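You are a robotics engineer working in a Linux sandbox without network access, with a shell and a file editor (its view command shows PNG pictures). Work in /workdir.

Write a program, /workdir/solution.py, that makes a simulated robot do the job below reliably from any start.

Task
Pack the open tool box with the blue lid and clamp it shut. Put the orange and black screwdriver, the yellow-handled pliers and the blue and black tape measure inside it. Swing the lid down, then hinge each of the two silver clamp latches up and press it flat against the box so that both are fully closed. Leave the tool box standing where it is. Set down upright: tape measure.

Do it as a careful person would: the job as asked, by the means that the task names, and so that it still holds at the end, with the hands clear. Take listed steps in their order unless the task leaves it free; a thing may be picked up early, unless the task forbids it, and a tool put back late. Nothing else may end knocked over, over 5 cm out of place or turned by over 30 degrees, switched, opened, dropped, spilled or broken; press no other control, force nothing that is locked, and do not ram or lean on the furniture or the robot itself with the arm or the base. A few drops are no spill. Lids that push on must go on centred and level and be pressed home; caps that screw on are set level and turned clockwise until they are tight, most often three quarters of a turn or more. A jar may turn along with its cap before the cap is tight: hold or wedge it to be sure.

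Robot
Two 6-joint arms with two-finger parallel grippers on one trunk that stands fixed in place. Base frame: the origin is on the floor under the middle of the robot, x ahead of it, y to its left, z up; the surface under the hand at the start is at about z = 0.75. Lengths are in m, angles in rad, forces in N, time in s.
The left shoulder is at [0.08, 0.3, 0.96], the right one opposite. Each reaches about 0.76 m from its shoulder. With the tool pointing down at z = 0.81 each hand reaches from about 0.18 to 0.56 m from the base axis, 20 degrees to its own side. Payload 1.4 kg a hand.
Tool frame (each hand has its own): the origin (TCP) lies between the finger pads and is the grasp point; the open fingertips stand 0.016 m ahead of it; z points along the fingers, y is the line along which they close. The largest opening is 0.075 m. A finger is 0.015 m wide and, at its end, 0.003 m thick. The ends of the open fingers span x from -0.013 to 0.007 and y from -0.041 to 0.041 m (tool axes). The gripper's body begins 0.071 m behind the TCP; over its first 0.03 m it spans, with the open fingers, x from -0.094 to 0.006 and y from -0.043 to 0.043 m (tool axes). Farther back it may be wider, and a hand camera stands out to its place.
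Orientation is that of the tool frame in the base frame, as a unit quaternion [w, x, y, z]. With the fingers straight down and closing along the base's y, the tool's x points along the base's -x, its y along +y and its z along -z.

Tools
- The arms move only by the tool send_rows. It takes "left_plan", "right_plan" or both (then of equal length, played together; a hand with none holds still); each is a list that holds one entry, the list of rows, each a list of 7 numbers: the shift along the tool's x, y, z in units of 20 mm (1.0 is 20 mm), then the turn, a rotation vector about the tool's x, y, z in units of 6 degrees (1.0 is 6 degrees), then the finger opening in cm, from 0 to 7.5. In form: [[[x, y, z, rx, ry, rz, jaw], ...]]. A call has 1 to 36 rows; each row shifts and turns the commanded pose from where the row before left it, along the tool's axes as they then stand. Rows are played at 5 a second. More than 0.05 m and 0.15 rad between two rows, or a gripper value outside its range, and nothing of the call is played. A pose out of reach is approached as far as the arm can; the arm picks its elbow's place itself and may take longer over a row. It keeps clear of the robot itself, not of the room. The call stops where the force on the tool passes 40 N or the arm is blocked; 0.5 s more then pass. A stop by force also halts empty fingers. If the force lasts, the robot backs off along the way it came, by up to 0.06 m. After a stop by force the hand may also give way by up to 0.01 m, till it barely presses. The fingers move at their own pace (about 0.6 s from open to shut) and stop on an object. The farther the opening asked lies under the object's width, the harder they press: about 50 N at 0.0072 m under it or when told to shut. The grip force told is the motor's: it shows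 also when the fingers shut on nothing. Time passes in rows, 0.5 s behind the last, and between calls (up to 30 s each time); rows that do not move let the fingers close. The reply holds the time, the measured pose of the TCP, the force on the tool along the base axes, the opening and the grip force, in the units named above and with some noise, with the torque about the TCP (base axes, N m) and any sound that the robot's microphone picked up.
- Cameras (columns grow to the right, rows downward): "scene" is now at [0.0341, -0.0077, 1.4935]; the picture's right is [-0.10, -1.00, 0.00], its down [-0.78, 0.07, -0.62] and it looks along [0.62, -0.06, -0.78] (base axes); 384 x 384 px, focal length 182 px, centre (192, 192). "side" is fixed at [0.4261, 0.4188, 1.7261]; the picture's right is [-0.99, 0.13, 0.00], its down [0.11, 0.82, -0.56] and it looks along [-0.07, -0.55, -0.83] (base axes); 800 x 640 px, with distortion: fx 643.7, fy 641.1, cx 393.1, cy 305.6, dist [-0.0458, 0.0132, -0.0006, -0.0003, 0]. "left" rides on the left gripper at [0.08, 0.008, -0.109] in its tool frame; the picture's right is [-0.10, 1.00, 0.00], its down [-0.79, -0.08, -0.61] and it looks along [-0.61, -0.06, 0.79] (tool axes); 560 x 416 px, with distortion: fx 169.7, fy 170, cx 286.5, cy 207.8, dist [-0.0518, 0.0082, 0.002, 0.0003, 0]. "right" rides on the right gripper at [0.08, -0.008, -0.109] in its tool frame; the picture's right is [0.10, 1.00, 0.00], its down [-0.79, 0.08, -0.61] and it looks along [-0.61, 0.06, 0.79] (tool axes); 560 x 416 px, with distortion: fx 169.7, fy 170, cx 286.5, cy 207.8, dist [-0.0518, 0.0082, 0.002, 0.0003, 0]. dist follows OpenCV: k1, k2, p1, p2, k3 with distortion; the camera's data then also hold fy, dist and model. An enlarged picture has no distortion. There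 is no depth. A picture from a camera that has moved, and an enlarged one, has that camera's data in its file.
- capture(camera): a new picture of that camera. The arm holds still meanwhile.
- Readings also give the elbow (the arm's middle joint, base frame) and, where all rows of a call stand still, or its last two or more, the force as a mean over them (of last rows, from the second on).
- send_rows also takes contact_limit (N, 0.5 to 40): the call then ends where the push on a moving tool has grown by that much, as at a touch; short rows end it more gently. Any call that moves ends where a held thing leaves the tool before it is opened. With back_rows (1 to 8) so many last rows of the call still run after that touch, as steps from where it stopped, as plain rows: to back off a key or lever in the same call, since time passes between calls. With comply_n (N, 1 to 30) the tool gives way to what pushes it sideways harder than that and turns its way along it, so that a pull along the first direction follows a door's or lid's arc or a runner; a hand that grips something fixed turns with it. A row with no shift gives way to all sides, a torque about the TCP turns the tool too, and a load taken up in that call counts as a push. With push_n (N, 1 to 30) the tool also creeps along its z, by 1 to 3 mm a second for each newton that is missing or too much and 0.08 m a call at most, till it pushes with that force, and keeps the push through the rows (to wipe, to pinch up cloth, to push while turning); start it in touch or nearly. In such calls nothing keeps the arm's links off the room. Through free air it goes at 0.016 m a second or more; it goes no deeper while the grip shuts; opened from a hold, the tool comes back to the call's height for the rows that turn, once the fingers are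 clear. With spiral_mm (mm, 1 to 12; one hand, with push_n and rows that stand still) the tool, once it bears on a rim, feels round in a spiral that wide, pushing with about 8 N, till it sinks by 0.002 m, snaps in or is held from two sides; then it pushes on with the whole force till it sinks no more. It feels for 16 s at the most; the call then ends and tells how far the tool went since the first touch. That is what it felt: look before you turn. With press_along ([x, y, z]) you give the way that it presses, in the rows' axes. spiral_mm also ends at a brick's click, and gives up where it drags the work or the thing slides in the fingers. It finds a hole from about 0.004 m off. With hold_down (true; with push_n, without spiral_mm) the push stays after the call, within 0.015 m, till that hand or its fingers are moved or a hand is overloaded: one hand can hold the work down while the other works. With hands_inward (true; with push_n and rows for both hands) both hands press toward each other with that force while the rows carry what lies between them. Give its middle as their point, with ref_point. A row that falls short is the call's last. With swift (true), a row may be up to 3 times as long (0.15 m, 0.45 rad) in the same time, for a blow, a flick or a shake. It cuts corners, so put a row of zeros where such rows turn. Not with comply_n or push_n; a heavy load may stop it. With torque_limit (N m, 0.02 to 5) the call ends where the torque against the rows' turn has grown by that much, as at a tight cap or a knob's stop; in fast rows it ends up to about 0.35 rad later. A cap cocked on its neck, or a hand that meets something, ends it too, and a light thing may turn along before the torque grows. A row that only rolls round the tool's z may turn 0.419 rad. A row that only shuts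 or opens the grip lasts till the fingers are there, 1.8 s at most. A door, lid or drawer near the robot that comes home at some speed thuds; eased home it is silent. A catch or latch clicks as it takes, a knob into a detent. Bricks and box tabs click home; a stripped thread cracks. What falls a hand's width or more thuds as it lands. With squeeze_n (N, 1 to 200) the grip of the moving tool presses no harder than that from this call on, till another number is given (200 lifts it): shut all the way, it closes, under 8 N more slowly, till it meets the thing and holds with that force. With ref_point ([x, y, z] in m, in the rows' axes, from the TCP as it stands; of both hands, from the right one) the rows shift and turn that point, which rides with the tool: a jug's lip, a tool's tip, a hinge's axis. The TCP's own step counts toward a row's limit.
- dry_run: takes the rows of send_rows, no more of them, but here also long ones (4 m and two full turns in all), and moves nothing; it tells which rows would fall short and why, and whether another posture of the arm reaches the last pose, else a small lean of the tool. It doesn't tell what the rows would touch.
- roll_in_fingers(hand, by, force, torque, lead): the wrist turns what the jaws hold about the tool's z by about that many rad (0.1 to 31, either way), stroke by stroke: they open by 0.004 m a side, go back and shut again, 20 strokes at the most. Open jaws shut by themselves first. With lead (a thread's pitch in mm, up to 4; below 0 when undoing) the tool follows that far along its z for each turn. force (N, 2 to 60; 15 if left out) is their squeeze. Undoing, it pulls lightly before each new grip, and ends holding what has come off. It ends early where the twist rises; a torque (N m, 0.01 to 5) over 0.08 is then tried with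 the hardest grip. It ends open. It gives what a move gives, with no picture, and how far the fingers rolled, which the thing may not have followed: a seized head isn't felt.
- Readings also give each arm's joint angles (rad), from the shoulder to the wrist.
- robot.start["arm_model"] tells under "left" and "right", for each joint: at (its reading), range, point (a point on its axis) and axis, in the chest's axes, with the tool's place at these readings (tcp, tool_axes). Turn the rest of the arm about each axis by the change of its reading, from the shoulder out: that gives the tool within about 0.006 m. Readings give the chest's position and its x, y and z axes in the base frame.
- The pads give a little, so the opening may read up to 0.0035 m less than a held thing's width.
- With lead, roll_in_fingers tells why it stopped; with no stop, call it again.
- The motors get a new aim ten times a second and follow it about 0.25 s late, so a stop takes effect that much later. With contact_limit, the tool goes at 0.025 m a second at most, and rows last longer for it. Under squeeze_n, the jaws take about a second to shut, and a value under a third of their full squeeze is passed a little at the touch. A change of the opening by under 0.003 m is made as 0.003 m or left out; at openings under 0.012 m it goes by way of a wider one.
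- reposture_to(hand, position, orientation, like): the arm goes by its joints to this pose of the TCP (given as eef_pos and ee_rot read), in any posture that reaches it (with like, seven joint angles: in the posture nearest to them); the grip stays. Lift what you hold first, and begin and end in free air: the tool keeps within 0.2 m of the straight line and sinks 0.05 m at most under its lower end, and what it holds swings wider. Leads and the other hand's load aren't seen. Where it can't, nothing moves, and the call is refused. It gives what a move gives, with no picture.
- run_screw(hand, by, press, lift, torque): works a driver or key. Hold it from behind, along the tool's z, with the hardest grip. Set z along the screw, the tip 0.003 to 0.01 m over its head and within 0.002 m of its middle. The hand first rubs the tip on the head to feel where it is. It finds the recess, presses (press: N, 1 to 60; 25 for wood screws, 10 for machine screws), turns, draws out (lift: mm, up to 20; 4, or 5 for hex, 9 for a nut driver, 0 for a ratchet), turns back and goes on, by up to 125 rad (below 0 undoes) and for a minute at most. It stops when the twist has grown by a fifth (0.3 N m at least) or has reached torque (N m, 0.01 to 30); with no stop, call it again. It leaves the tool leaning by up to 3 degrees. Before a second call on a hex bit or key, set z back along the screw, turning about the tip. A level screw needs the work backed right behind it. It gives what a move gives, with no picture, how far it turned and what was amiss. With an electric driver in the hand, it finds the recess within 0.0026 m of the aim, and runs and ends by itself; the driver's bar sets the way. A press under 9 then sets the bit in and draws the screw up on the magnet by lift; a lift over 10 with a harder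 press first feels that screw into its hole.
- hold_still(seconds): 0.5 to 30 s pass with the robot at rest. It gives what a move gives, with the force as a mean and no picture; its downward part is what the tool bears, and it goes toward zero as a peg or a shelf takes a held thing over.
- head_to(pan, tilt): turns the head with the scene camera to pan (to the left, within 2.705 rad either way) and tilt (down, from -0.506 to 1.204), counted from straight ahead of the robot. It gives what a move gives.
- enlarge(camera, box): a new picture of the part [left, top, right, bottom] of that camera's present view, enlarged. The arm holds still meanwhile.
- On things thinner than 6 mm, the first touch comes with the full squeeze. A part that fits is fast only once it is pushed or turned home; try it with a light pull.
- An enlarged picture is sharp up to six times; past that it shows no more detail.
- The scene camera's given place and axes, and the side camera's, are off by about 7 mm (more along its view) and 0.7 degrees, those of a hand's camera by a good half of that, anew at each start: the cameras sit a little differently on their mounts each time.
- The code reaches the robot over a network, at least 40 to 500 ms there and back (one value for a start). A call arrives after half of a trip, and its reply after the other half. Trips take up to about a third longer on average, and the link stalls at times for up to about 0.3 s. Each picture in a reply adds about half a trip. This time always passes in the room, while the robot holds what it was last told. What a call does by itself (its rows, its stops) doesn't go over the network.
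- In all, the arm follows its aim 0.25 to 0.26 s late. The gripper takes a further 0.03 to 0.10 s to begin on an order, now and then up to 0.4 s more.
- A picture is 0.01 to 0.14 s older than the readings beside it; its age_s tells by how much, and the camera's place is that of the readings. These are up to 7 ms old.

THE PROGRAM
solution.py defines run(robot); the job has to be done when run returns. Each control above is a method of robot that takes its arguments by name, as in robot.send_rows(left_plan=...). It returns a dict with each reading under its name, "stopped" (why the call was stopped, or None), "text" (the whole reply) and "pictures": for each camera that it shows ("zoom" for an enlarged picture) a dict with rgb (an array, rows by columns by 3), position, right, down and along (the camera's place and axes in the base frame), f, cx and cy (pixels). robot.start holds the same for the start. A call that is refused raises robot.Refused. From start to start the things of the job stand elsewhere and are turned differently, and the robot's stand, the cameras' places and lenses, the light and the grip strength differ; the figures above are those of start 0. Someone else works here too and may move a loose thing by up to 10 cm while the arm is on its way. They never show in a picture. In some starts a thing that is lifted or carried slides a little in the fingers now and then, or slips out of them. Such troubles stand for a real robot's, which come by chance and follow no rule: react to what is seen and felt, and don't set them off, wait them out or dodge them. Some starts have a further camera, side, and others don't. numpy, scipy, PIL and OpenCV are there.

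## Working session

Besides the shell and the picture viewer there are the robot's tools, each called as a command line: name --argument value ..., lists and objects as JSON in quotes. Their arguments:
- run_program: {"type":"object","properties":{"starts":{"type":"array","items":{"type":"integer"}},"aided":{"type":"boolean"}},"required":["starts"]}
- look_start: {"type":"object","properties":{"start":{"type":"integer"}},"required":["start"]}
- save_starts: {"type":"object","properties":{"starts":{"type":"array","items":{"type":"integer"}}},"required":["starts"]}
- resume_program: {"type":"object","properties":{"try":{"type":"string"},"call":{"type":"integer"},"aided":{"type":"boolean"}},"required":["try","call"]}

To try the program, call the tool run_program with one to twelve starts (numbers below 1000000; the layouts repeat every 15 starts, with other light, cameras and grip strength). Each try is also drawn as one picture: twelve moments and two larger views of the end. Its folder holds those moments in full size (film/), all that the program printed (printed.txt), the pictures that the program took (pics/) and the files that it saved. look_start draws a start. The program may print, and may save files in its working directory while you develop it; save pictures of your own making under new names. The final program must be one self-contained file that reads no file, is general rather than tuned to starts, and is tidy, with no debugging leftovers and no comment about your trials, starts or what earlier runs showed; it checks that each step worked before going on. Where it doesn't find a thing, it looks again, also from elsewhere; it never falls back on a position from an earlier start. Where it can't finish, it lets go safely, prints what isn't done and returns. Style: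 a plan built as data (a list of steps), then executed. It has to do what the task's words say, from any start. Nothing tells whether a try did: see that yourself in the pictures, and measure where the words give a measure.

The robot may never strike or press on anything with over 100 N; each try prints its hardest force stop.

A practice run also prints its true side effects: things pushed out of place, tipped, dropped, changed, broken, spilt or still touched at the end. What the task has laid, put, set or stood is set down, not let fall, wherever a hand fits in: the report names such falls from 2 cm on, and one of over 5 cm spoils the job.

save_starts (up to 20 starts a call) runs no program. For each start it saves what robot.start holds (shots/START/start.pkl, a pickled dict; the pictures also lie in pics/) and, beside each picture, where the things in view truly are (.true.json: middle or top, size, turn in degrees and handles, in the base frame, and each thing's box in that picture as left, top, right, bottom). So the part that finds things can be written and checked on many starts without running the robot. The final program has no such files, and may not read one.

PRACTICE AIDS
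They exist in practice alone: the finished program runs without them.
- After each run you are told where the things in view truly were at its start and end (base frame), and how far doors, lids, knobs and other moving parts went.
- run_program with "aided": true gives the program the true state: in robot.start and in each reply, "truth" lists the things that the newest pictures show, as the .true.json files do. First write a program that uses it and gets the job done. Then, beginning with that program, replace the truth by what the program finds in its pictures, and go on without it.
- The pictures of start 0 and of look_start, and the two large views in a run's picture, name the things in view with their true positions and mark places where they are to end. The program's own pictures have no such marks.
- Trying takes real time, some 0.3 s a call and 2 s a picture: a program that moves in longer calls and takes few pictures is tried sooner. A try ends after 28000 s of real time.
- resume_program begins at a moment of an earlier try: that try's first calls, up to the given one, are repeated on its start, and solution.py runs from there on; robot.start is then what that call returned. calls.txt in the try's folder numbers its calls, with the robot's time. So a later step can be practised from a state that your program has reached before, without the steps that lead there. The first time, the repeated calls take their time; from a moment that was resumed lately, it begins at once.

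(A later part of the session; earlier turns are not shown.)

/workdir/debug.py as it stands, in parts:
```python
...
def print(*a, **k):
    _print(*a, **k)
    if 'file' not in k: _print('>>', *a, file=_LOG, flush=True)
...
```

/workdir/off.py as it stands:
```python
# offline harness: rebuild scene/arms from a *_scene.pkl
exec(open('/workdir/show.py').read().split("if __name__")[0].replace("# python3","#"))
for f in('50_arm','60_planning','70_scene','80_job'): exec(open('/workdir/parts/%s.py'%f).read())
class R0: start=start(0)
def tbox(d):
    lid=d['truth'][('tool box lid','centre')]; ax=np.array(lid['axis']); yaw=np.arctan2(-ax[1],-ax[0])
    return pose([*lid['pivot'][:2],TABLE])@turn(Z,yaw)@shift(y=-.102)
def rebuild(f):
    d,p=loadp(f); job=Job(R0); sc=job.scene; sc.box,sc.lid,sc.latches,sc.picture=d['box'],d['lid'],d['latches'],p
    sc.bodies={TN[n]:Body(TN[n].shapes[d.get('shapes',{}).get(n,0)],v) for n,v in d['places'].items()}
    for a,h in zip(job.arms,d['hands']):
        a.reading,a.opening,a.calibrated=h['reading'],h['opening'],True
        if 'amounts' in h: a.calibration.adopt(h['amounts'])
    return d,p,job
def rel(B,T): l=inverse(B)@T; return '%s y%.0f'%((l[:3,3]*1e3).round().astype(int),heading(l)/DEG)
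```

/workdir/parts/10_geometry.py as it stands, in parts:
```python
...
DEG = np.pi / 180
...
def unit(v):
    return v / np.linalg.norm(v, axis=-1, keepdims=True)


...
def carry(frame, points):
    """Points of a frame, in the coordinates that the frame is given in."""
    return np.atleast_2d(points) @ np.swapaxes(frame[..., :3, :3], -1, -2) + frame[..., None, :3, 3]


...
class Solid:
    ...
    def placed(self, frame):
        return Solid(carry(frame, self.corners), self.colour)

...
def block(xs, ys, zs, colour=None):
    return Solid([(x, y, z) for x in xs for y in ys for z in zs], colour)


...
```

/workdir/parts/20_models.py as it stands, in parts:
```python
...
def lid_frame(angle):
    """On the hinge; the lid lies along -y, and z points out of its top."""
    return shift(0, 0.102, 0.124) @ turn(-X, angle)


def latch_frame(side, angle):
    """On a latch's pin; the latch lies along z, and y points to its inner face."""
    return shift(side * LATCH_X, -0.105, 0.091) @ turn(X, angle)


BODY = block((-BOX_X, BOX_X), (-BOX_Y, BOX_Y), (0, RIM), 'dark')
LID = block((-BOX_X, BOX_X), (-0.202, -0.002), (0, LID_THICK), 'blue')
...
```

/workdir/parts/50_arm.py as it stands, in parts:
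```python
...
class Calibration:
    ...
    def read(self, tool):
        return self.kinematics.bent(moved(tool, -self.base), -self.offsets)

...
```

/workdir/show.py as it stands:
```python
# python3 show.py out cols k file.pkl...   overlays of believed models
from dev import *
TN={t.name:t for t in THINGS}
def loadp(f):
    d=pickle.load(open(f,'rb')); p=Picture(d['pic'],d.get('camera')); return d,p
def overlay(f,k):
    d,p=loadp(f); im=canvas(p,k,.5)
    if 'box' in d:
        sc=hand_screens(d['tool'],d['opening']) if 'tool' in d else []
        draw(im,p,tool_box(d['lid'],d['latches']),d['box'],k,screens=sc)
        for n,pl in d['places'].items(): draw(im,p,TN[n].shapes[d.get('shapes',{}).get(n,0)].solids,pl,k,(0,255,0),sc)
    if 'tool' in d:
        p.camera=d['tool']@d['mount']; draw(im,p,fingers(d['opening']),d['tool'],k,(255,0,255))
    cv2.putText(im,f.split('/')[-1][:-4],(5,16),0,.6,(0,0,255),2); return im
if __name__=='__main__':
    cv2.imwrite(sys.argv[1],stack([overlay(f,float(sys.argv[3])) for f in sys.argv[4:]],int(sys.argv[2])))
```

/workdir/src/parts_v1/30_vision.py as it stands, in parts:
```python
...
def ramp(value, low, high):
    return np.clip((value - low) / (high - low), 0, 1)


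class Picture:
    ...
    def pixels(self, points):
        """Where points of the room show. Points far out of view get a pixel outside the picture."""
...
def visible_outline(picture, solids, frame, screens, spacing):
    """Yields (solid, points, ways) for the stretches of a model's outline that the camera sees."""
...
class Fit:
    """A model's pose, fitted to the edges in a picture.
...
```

View /workdir/v/a.png

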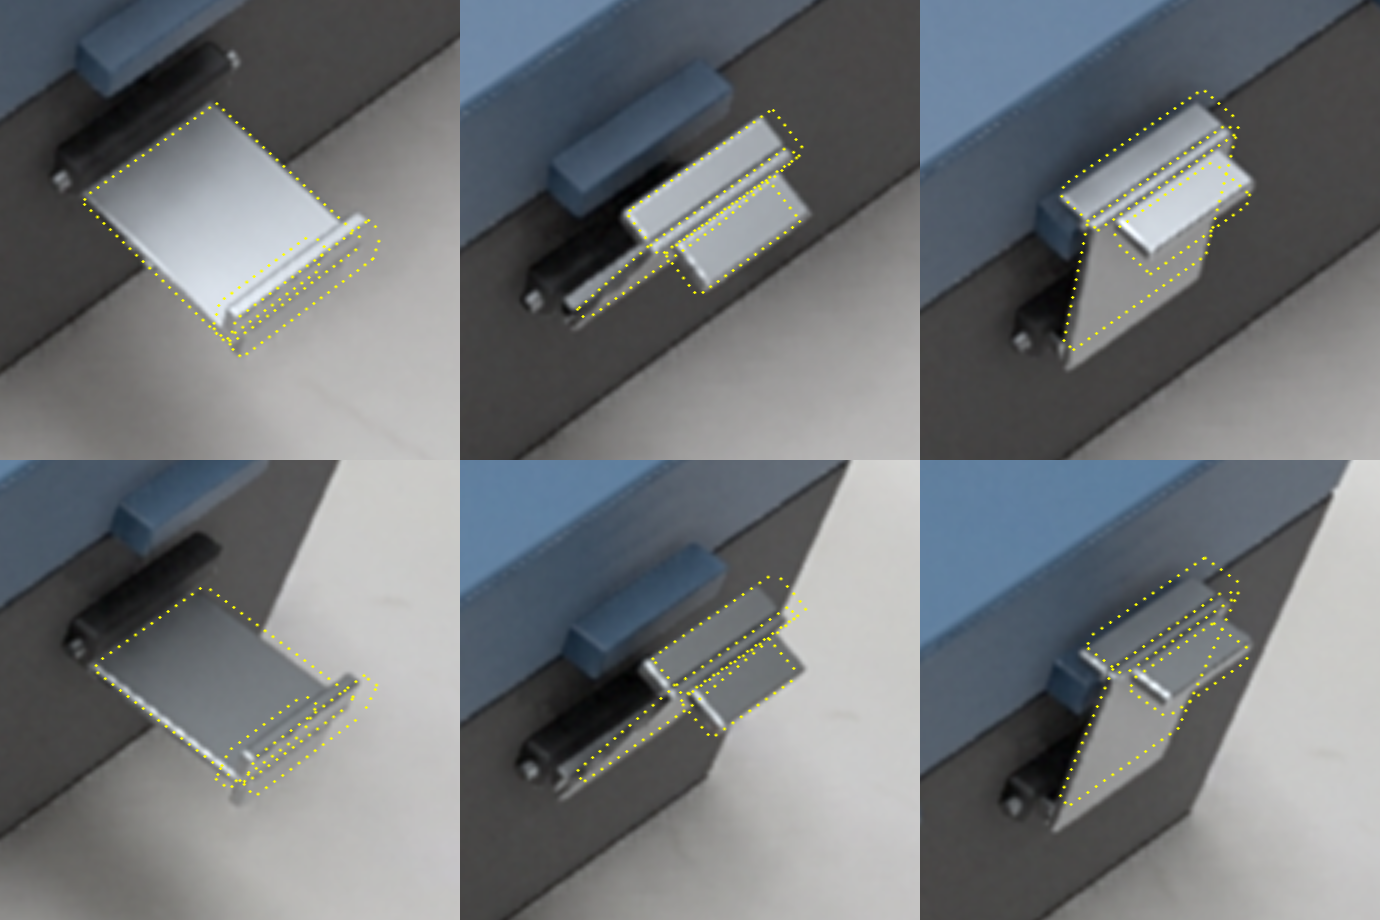

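```bash
cd /workdir && export OMP_NUM_THREADS=1 OPENBLAS_NUM_THREADS=1; cat > t8.py <<'E'
exec(open('off.py').read())
import glob
from scipy.optimize import minimize
data=[]
for f in sorted(glob.glob('runs/022_start*/*latch.pkl')):
    d,p=loadp(f); side=d['side']
    t=d['truth'][(('left' if side<0 else 'right')+' tool box latch','centre')]['now']
    fit=Fit(p,[BODY,LID.placed(lid_frame(0))],d['box'],[.003,.003,.002,0,0,.005],reach=.008)
    data.append((f,p,side,t,fit.pose,d['box']))
def model(v):
    v=np.array(v)/1e3
    return [block((-v[0], v[0]), (-v[1], -v[2]), (v[3], v[4]), 'light'),block((-v[0], v[0]), (-v[1], v[5]), (v[4]-.003, v[4]), 'light'),block((-v[6], v[6]), (-v[7], -v[1]), (v[8], v[8]+.003), 'light')]
def sharp(p,solids,frame):
    c=[]
    for _,points,ways in visible_outline(p,solids,frame,(),2/p.focal[0]):
        px=p.pixels(carry(frame,points)); n=unit(p.pixels(carry(frame,points+1e-5*ways))-px+1e-12)[:,::-1]*[-1,1]
        a,b=np.log(p.read(p.rgb,np.array([px+1.5*n,px-1.5*n]))+.06)
        c.append(np.linalg.norm(a-b,axis=1))
    return ramp(np.concatenate(c),.05,.35).mean()
def tot(v): 
    m=model(v); return -np.mean([sharp(p,m,B@latch_frame(s,t*DEG)) for f,p,s,t,B,_ in data])
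v=np.array([20,11,8,2,52,0,14,22,43.]); best=tot(v); print(best)
for st in (1.5,1,.5,.5):
    for i in range(len(v)):
        for sg in (1,-1):
            while True:
                w=v.copy(); w[i]+=sg*st; c=tot(w)
                if c<best: v,best=w,c
                else: break
    print(v,best)
m=model(v); A=np.arange(0,101,2.5)
for f,p,s,t,B,B0 in data:
    o=[]
    for b in (B,B0):
        sc=np.array([sharp(p,m,b@latch_frame(s,a*DEG)) for a in A]); i=sc.argmax()
        o.append('%.1f %.2f 2nd %.2f'%(A[i],sc[i],sc[np.abs(A-A[i])>8].max()))
    print(f[5:],s,'%.1f'%t,' | '.join(o))
E
time python3 t8.py
```

```text
-0.6738316
[18.5 12.5  8.   2.  50.5  0.  15.5 20.5 43. ] -0.77686584
[18.5 12.5  8.   2.  51.5  0.  16.5 20.5 43. ] -0.780359
[18.5 12.5  8.5  2.  51.   0.5 16.  20.5 44. ] -0.80342263
[18.5 12.5  8.5  2.5 51.   0.5 16.  21.  44. ] -0.8071231
022_start10/057_latch.pkl -1 90.0 87.5 0.71 2nd 0.47 | 90.0 0.65 2nd 0.47
022_start10/058_latch.pkl 1 90.0 92.5 0.78 2nd 0.53 | 87.5 0.74 2nd 0.51
022_start10/062_latch.pkl -1 19.1 20.0 0.81 2nd 0.68 | 20.0 0.87 2nd 0.65
022_start10/063_latch.pkl 1 90.0 92.5 0.77 2nd 0.54 | 87.5 0.75 2nd 0.52
022_start10/067_latch.pkl -1 0.0 0.0 0.97 2nd 0.46 | 2.5 0.91 2nd 0.40
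022_start10/068_latch.pkl 1 90.0 92.5 0.77 2nd 0.54 | 87.5 0.74 2nd 0.51
022_start10/072_latch.pkl -1 0.0 0.0 0.99 2nd 0.45 | 2.5 0.86 2nd 0.39
022_start10/073_latch.pkl 1 20.5 10.0 0.79 2nd 0.60 | 22.5 0.74 2nd 0.63
022_start10/077_latch.pkl -1 0.0 0.0 0.99 2nd 0.44 | 2.5 0.86 2nd 0.39
022_start10/078_latch.pkl 1 0.0 2.5 0.81 2nd 0.45 | 2.5 0.89 2nd 0.49
022_start12/051_latch.pkl -1 90.0 90.0 0.71 2nd 0.44 | 90.0 0.74 2nd 0.44
022_start12/052_latch.pkl 1 90.0 90.0 0.83 2nd 0.51 | 87.5 0.76 2nd 0.53
022_start12/056_latch.pkl -1 19.2 20.0 0.80 2nd 0.57 | 20.0 0.81 2nd 0.58
022_start12/057_latch.pkl 1 90.0 90.0 0.79 2nd 0.49 | 87.5 0.72 2nd 0.51
022_start12/061_latch.pkl -1 0.0 0.0 0.98 2nd 0.59 | 0.0 0.82 2nd 0.47
022_start12/062_latch.pkl 1 90.0 90.0 0.83 2nd 0.49 | 87.5 0.77 2nd 0.52
022_start12/066_latch.pkl -1 0.0 0.0 0.99 2nd 0.58 | 0.0 0.85 2nd 0.54
022_start12/067_latch.pkl 1 18.2 20.0 0.70 2nd 0.63 | 20.0 0.78 2nd 0.63
022_start12/071_latch.pkl -1 0.0 0.0 0.98 2nd 0.59 | 0.0 0.82 2nd 0.50
022_start12/072_latch.pkl 1 0.0 0.0 0.75 2nd 0.49 | 0.0 0.85 2nd 0.54
022_start7/049_latch.pkl -1 90.0 87.5 0.77 2nd 0.42 | 90.0 0.75 2nd 0.44
022_start7/050_latch.pkl 1 90.0 90.0 0.80 2nd 0.54 | 90.0 0.79 2nd 0.54
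022_start7/054_latch.pkl -1 15.0 15.0 0.89 2nd 0.64 | 15.0 0.87 2nd 0.65
022_start7/055_latch.pkl 1 90.0 90.0 0.80 2nd 0.50 | 90.0 0.81 2nd 0.51
022_start7/059_latch.pkl -1 0.0 0.0 0.99 2nd 0.47 | 0.0 0.96 2nd 0.41
022_start7/060_latch.pkl 1 90.0 90.0 0.75 2nd 0.51 | 90.0 0.76 2nd 0.52
022_start7/064_latch.pkl -1 0.0 0.0 0.99 2nd 0.47 | 0.0 0.97 2nd 0.41
022_start7/065_latch.pkl 1 16.0 17.5 0.76 2nd 0.64 | 17.5 0.78 2nd 0.60
022_start7/069_latch.pkl -1 0.0 0.0 0.98 2nd 0.47 | 0.0 0.95 2nd 0.44
022_start7/070_latch.pkl 1 0.0 2.5 0.74 2nd 0.41 | 0.0 0.78 2nd 0.42
022_start8/058_latch.pkl -1 90.0 87.5 0.73 2nd 0.42 | 87.5 0.71 2nd 0.43
022_start8/059_latch.pkl 1 90.0 90.0 0.72 2nd 0.51 | 85.0 0.70 2nd 0.51
022_start8/063_latch.pkl -1 14.3 12.5 0.76 2nd 0.53 | 12.5 0.89 2nd 0.58
022_start8/064_latch.pkl 1 90.0 90.0 0.77 2nd 0.50 | 87.5 0.77 2nd 0.49
022_start8/068_latch.pkl -1 0.0 0.0 0.93 2nd 0.39 | 0.0 0.94 2nd 0.46
022_start8/069_latch.pkl 1 90.0 90.0 0.80 2nd 0.50 | 85.0 0.80 2nd 0.49
022_start8/073_latch.pkl -1 0.0 0.0 0.94 2nd 0.36 | 0.0 0.95 2nd 0.46
022_start8/074_latch.pkl 1 13.5 12.5 0.80 2nd 0.57 | 12.5 0.92 2nd 0.52
022_start8/078_latch.pkl -1 0.0 0.0 0.93 2nd 0.37 | 0.0 0.95 2nd 0.45
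022_start8/079_latch.pkl 1 0.0 0.0 0.78 2nd 0.50 | 0.0 0.92 2nd 0.57
022_start9/058_latch.pkl -1 90.0 85.0 0.70 2nd 0.41 | 87.5 0.67 2nd 0.48
022_start9/059_latch.pkl 1 90.0 90.0 0.75 2nd 0.50 | 87.5 0.73 2nd 0.54
022_start9/063_latch.pkl -1 20.7 17.5 0.67 2nd 0.66 | 20.0 0.75 2nd 0.67
022_start9/064_latch.pkl 1 90.0 90.0 0.75 2nd 0.50 | 85.0 0.75 2nd 0.53
022_start9/068_latch.pkl -1 0.0 0.0 0.88 2nd 0.42 | 0.0 0.97 2nd 0.48
022_start9/069_latch.pkl 1 90.0 90.0 0.76 2nd 0.50 | 87.5 0.76 2nd 0.53
022_start9/073_latch.pkl -1 0.0 0.0 0.91 2nd 0.45 | 0.0 0.97 2nd 0.53
022_start9/074_latch.pkl 1 17.8 7.5 0.61 2nd 0.56 | 17.5 0.80 2nd 0.61
022_start9/078_latch.pkl -1 0.0 0.0 0.90 2nd 0.45 | 0.0 0.97 2nd 0.51
022_start9/079_latch.pkl 1 0.0 0.0 0.90 2nd 0.57 | 0.0 0.90 2nd 0.62
real	0m11.262s
user	0m10.968s
sys	0m0.231s
```

```bash
cd /workdir && export OMP_NUM_THREADS=1 OPENBLAS_NUM_THREADS=1; cat > t8.py <<'E'
exec(open('off.py').read())
import glob
m=[block((-.019, .019), (-.0125, -.0085), (.0025, .051), 'light'),block((-.019, .019), (-.0125, 0), (.048, .051), 'light'),block((-.016, .016), (-.021, -.0125), (.044, .047), 'light')]
def sharp(p,solids,frame,w):
    c=[]
    for _,points,ways in visible_outline(p,solids,frame,(),1/p.focal[0]):
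        px=p.pixels(carry(frame,points)); n=unit(p.pixels(carry(frame,points+1e-5*ways))-px+1e-12)[:,::-1]*[-1,1]
        a,b=np.log(p.read(p.rgb,np.array([px+w*n,px-w*n]))+.06)
        c.append(np.linalg.norm(a-b,axis=1))
    return ramp(np.concatenate(c),.05,.5).mean()
A=np.arange(0,101,2.5); E=[]
for f in sorted(glob.glob('runs/02[02]_start*/*scene.pkl')):
    d,p=loadp(f)
    if d['lid']>0: continue
    o=[]
    for s in (-1,1):
        t=d['truth'][(('left' if s<0 else 'right')+' tool box latch','centre')]['now']
        sc=np.array([sharp(p,m,d['box']@latch_frame(s,a*DEG),1) for a in A]); i=sc.argmax()
        o.append('%5.1f: %5.1f %.2f 2nd %.2f'%(t,A[i],sc[i],sc[np.abs(A-A[i])>8].max())); E.append(A[i]-t)
    if max(abs(np.array(E[-2:])))>3: print(f[5:],p.size,p.focal[0].round(),' | '.join(o))
print(len(E),np.sort(np.abs(E))[-10:])
E
time python3 t8.py
```

```text
020_start0/053_scene.pkl [384 384] 380.0  90.0:  95.0 0.67 2nd 0.62 |  90.0:  85.0 0.78 2nd 0.71
020_start0/056_scene.pkl [384 384] 380.0  16.1:   7.5 0.50 2nd 0.40 |  90.0:  85.0 0.77 2nd 0.69
020_start6/049_scene.pkl [384 384] 364.0  90.0:  97.5 0.74 2nd 0.67 |  90.0:  82.5 0.71 2nd 0.67
022_start10/056_scene.pkl [384 384] 385.0  90.0:  75.0 0.72 2nd 0.68 |  90.0:  80.0 0.68 2nd 0.67
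022_start10/061_scene.pkl [384 384] 385.0  19.1:  20.0 0.89 2nd 0.59 |  90.0:  80.0 0.64 2nd 0.64
022_start10/066_scene.pkl [384 384] 385.0   0.0:   0.0 0.99 2nd 0.60 |  90.0:  85.0 0.67 2nd 0.60
022_start12/050_scene.pkl [384 384] 383.0  90.0:  75.0 0.68 2nd 0.59 |  90.0:  87.5 0.64 2nd 0.61
022_start7/048_scene.pkl [384 384] 378.0  90.0:  95.0 0.67 2nd 0.63 |  90.0:  87.5 0.74 2nd 0.64
022_start9/057_scene.pkl [384 384] 375.0  90.0:  75.0 0.77 2nd 0.63 |  90.0:  87.5 0.63 2nd 0.57
80 [ 5.   5.   7.5  7.5  8.6 10.  10.  15.  15.  15. ]
real	0m7.992s
user	0m7.752s
sys	0m0.171s
```

```bash
cd /workdir && export OMP_NUM_THREADS=1 OPENBLAS_NUM_THREADS=1; cat sub.py; cat lg.sh; cat t.py; grep -h "_sight.pkl" runs/02[02]*/log.txt | awk '{printf "%s %s\n",$6,$8}' | awk '$1<0.55' | sort -n | tr '\n' ';'
```

```text
def sub(f,a,b):
    f=f if '.' in f else __import__('glob').glob('/workdir/parts/%s_*.py'%f)[0]
    s=open(f).read(); assert s.count(a)==1,(f,a,s.count(a)); open(f,'w').write(s.replace(a,b))
#!/bin/bash
# lg.sh run [width] [from-regex] : log without calibration noise
awk -v pat="===== ${3:-put the screw}" '$0~pat{p=1} p' runs/$1/log.txt | grep -v "grip 0.075\|find .* True" | cut -c1-${2:-200}
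# python3 t.py layout[:j4deg] ...   offline planner test on nominal places
from off import *
SCREWDRIVER,PLIERS,TAPE=THINGS
rel0={SCREWDRIVER:shift(-.231,-.15)@turn(Z,-np.pi/2),PLIERS:shift(-.231,.194)@turn(Z,-np.pi/2),TAPE:shift(-.231,0)@turn(Z,-np.pi/2)}
def mkarms(j4=0,j6=0):
    arms=[Arm(R0,s) for s in('left','right')]
    for a in arms:
        a.calibrated=True; a.calibration.adopt(np.r_[.0037*j4,0,0,0,0,0,j4*DEG,0,j6*DEG,np.zeros(6)]/Calibration.SPREAD)
    return arms
def bare(B): return lambda p:(carry(inverse(B),p.reshape(-1,3))[:,0].reshape(p.shape[:-1])>-.33)*(p[...,0]>.13)*1.
def trial(arms,B,bodies,tag,things=THINGS,routes=True):
    for th in things:
      for n in range(3):
        obs=box_obstacles(B,LID_OPEN,{-1:LATCH_OPEN,1:LATCH_OPEN})+[o for t,b in bodies.items() if t is not th for o in body_obstacles(b)]
        b=bodies[th]
        t0=time.time(); T=plan_packing(arms,th,b,obs,B,THINGS[THINGS.index(th)+1:],bare(B)); a=T.arm; G=b.pose@T.grip.spot@T.grasp
        o='%s %s g%d %s r %.2f c %.2f z %s y %s rest %s %.0fs'%(tag,th.name[:4],b.shape.grips.index(T.grip),a.side,T.rating,T.cost,T.grasp[:3,2].round(2),T.grasp[:3,1].round(2),rel(B,T.release@T.load.pose),time.time()-t0)
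        for nm,p,q,w in(('in',a.rest,moved(G,.04*Z),T.grip.opening),('carry',moved(G,.04*Z),moved(T.release,.04*Z),T.grip.width),('out',moved(T.release,.04*Z),a.rest,T.grip.loose))[:3*routes]:
            L=T.load if nm=='carry' else None
            try: path=route(a,p,q,obs,w,L); o+=' | m%.2f r%.0f'%(a.margin(path).min(),1e3*a.room(path,obs,w,L).min())
            except Trouble as e: o+=' | '+nm+' FAIL'
        print(o,flush=True); P=T.release@T.load.pose; S=P@T.grip.seat; inb=np.all(np.abs(carry(inverse(B),P[:3,3])[0,:2])<[.2,.1]); bodies[th]=Body(T.load.shape,shift(*S[:2,3],TABLE+WALL*inb)@turn(Z,heading(P))@shift(*-T.grip.seat[:2,3]))
        if inb: break
if __name__=='__main__':
  for arg in sys.argv[1:]:
    s,j4=(list(map(int,arg.split(':')))+[0])[:2]; B=planar(*LAY[s],-45)
    trial(mkarms(j4),B,{t:Body(t.shapes[0],B@r) for t,r in rel0.items()},arg)
0.00 0;0.00 0;0.00 0;0.00 0;0.00 0;0.00 0;0.00 0;0.00 0;0.00 0;0.00 0;0.00 0;0.00 0;0.00 0;0.00 0;0.00 0;0.00 0;0.00 0;0.00 0;0.00 0;0.00 0;0.00 0;0.00 0;0.00 0;0.00 0;0.00 0;0.00 44;0.00 47;0.00 47;0.00 59;0.00 62;0.02 46;0.02 63;0.03 59;0.03 61;0.03 62;0.03 62;0.03 62;0.03 64;0.05 60;0.17 35;0.24 63;0.27 45;0.30 47;0.32 37;0.36 39;0.37 43;0.38 21;0.40 53;0.41 32;0.42 24;0.43 49;0.43 49;0.45 49;0.50 50;0.50 54;0.51 37;0.51 45;0.51 45;0.51 45;0.53 51;0.54 50;
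```

```bash
cd /workdir && export OMP_NUM_THREADS=1 OPENBLAS_NUM_THREADS=1; grep "_sight.pkl.*sup 0.0[0-9] n [1-9]" runs/02[02]*/log.txt | cut -c1-120; python3 show.py v/a.png 3 1 $(grep "_sight.pkl.*sup 0.0[0-9] n [1-9]" runs/022*/log.txt | sed -E 's/log.txt:\[[^]]*\] ([^ ]*).*/\1/' | head -6)
```

```text
runs/020_start12/log.txt:[176 372s] 041_sight.pkl right sup 0.05 n 60 err [0. 0. 0.] [0. 0. 0.] INHAND off [-72.  22.   
runs/020_start12/log.txt:[179 374s] 042_sight.pkl right sup 0.03 n 61 err [0. 0. 0.] [0. 0. 0.] INHAND off [-72.  22.   
runs/020_start12/log.txt:[195 404s] 043_sight.pkl right sup 0.03 n 62 err [0. 0. 0.] [0. 0. 0.] 
runs/020_start12/log.txt:[197 406s] 044_sight.pkl right sup 0.03 n 62 err [0. 0. 0.] [0. 0. 0.] 
runs/020_start12/log.txt:[210 425s] 045_sight.pkl right sup 0.00 n 62 err [0. 0. 0.] [0. 0. 0.] INHAND off [-76.  17.   
runs/020_start12/log.txt:[216 437s] 046_sight.pkl right sup 0.03 n 59 err [0. 0. 0.] [0. 0. 0.] INHAND off [-72.  20.   
runs/020_start12/log.txt:[219 439s] 047_sight.pkl right sup 0.03 n 62 err [0. 0. 0.] [0. 0. 0.] INHAND off [-72.  20.   
runs/020_start12/log.txt:[232 467s] 048_sight.pkl right sup 0.02 n 63 err [0. 0. 0.] [0. 0. 0.] 
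runs/020_start12/log.txt:[234 468s] 049_sight.pkl right sup 0.03 n 64 err [0. 0. 0.] [0. 0. 0.] 
runs/020_start12/log.txt:[249 489s] 050_sight.pkl right sup 0.00 n 59 err [0. 0. 0.] [0. 0. 0.] INHAND off [-76.  18.   
runs/020_start12/log.txt:[255 500s] 051_sight.pkl right sup 0.00 n 44 err [0. 0. 0.] [0. 0. 0.] INHAND off [-74.  19.   
runs/020_start12/log.txt:[258 503s] 052_sight.pkl right sup 0.00 n 47 err [0. 0. 0.] [0. 0. 0.] INHAND off [-74.  19.   
runs/020_start12/log.txt:[271 530s] 053_sight.pkl right sup 0.00 n 47 err [0. 0. 0.] [0. 0. 0.] 
runs/020_start12/log.txt:[273 532s] 054_sight.pkl right sup 0.02 n 46 err [0. 0. 0.] [0. 0. 0.] Traceback (most recent call last):
  File "/workdir/show.py", line 16, in <module>
    cv2.imwrite(sys.argv[1],stack([overlay(f,float(sys.argv[3])) for f in sys.argv[4:]],int(sys.argv[2])))
                            ~~~~~^^^^^^^^^^^^^^^^^^^^^^^^^^^^^^^^^^^^^^^^^^^^^^^^^^^^^^^^^^^^^^^^^^^^^^^^
  File "/workdir/rect.py", line 17, in stack
    h=max(i.shape[0] for i in ims);w=max(i.shape[1] for i in ims); M=np.zeros((-(-len(ims)//cols)*h,cols*w,3),np.uint8)
ValueError: max() iterable argument is empty
```

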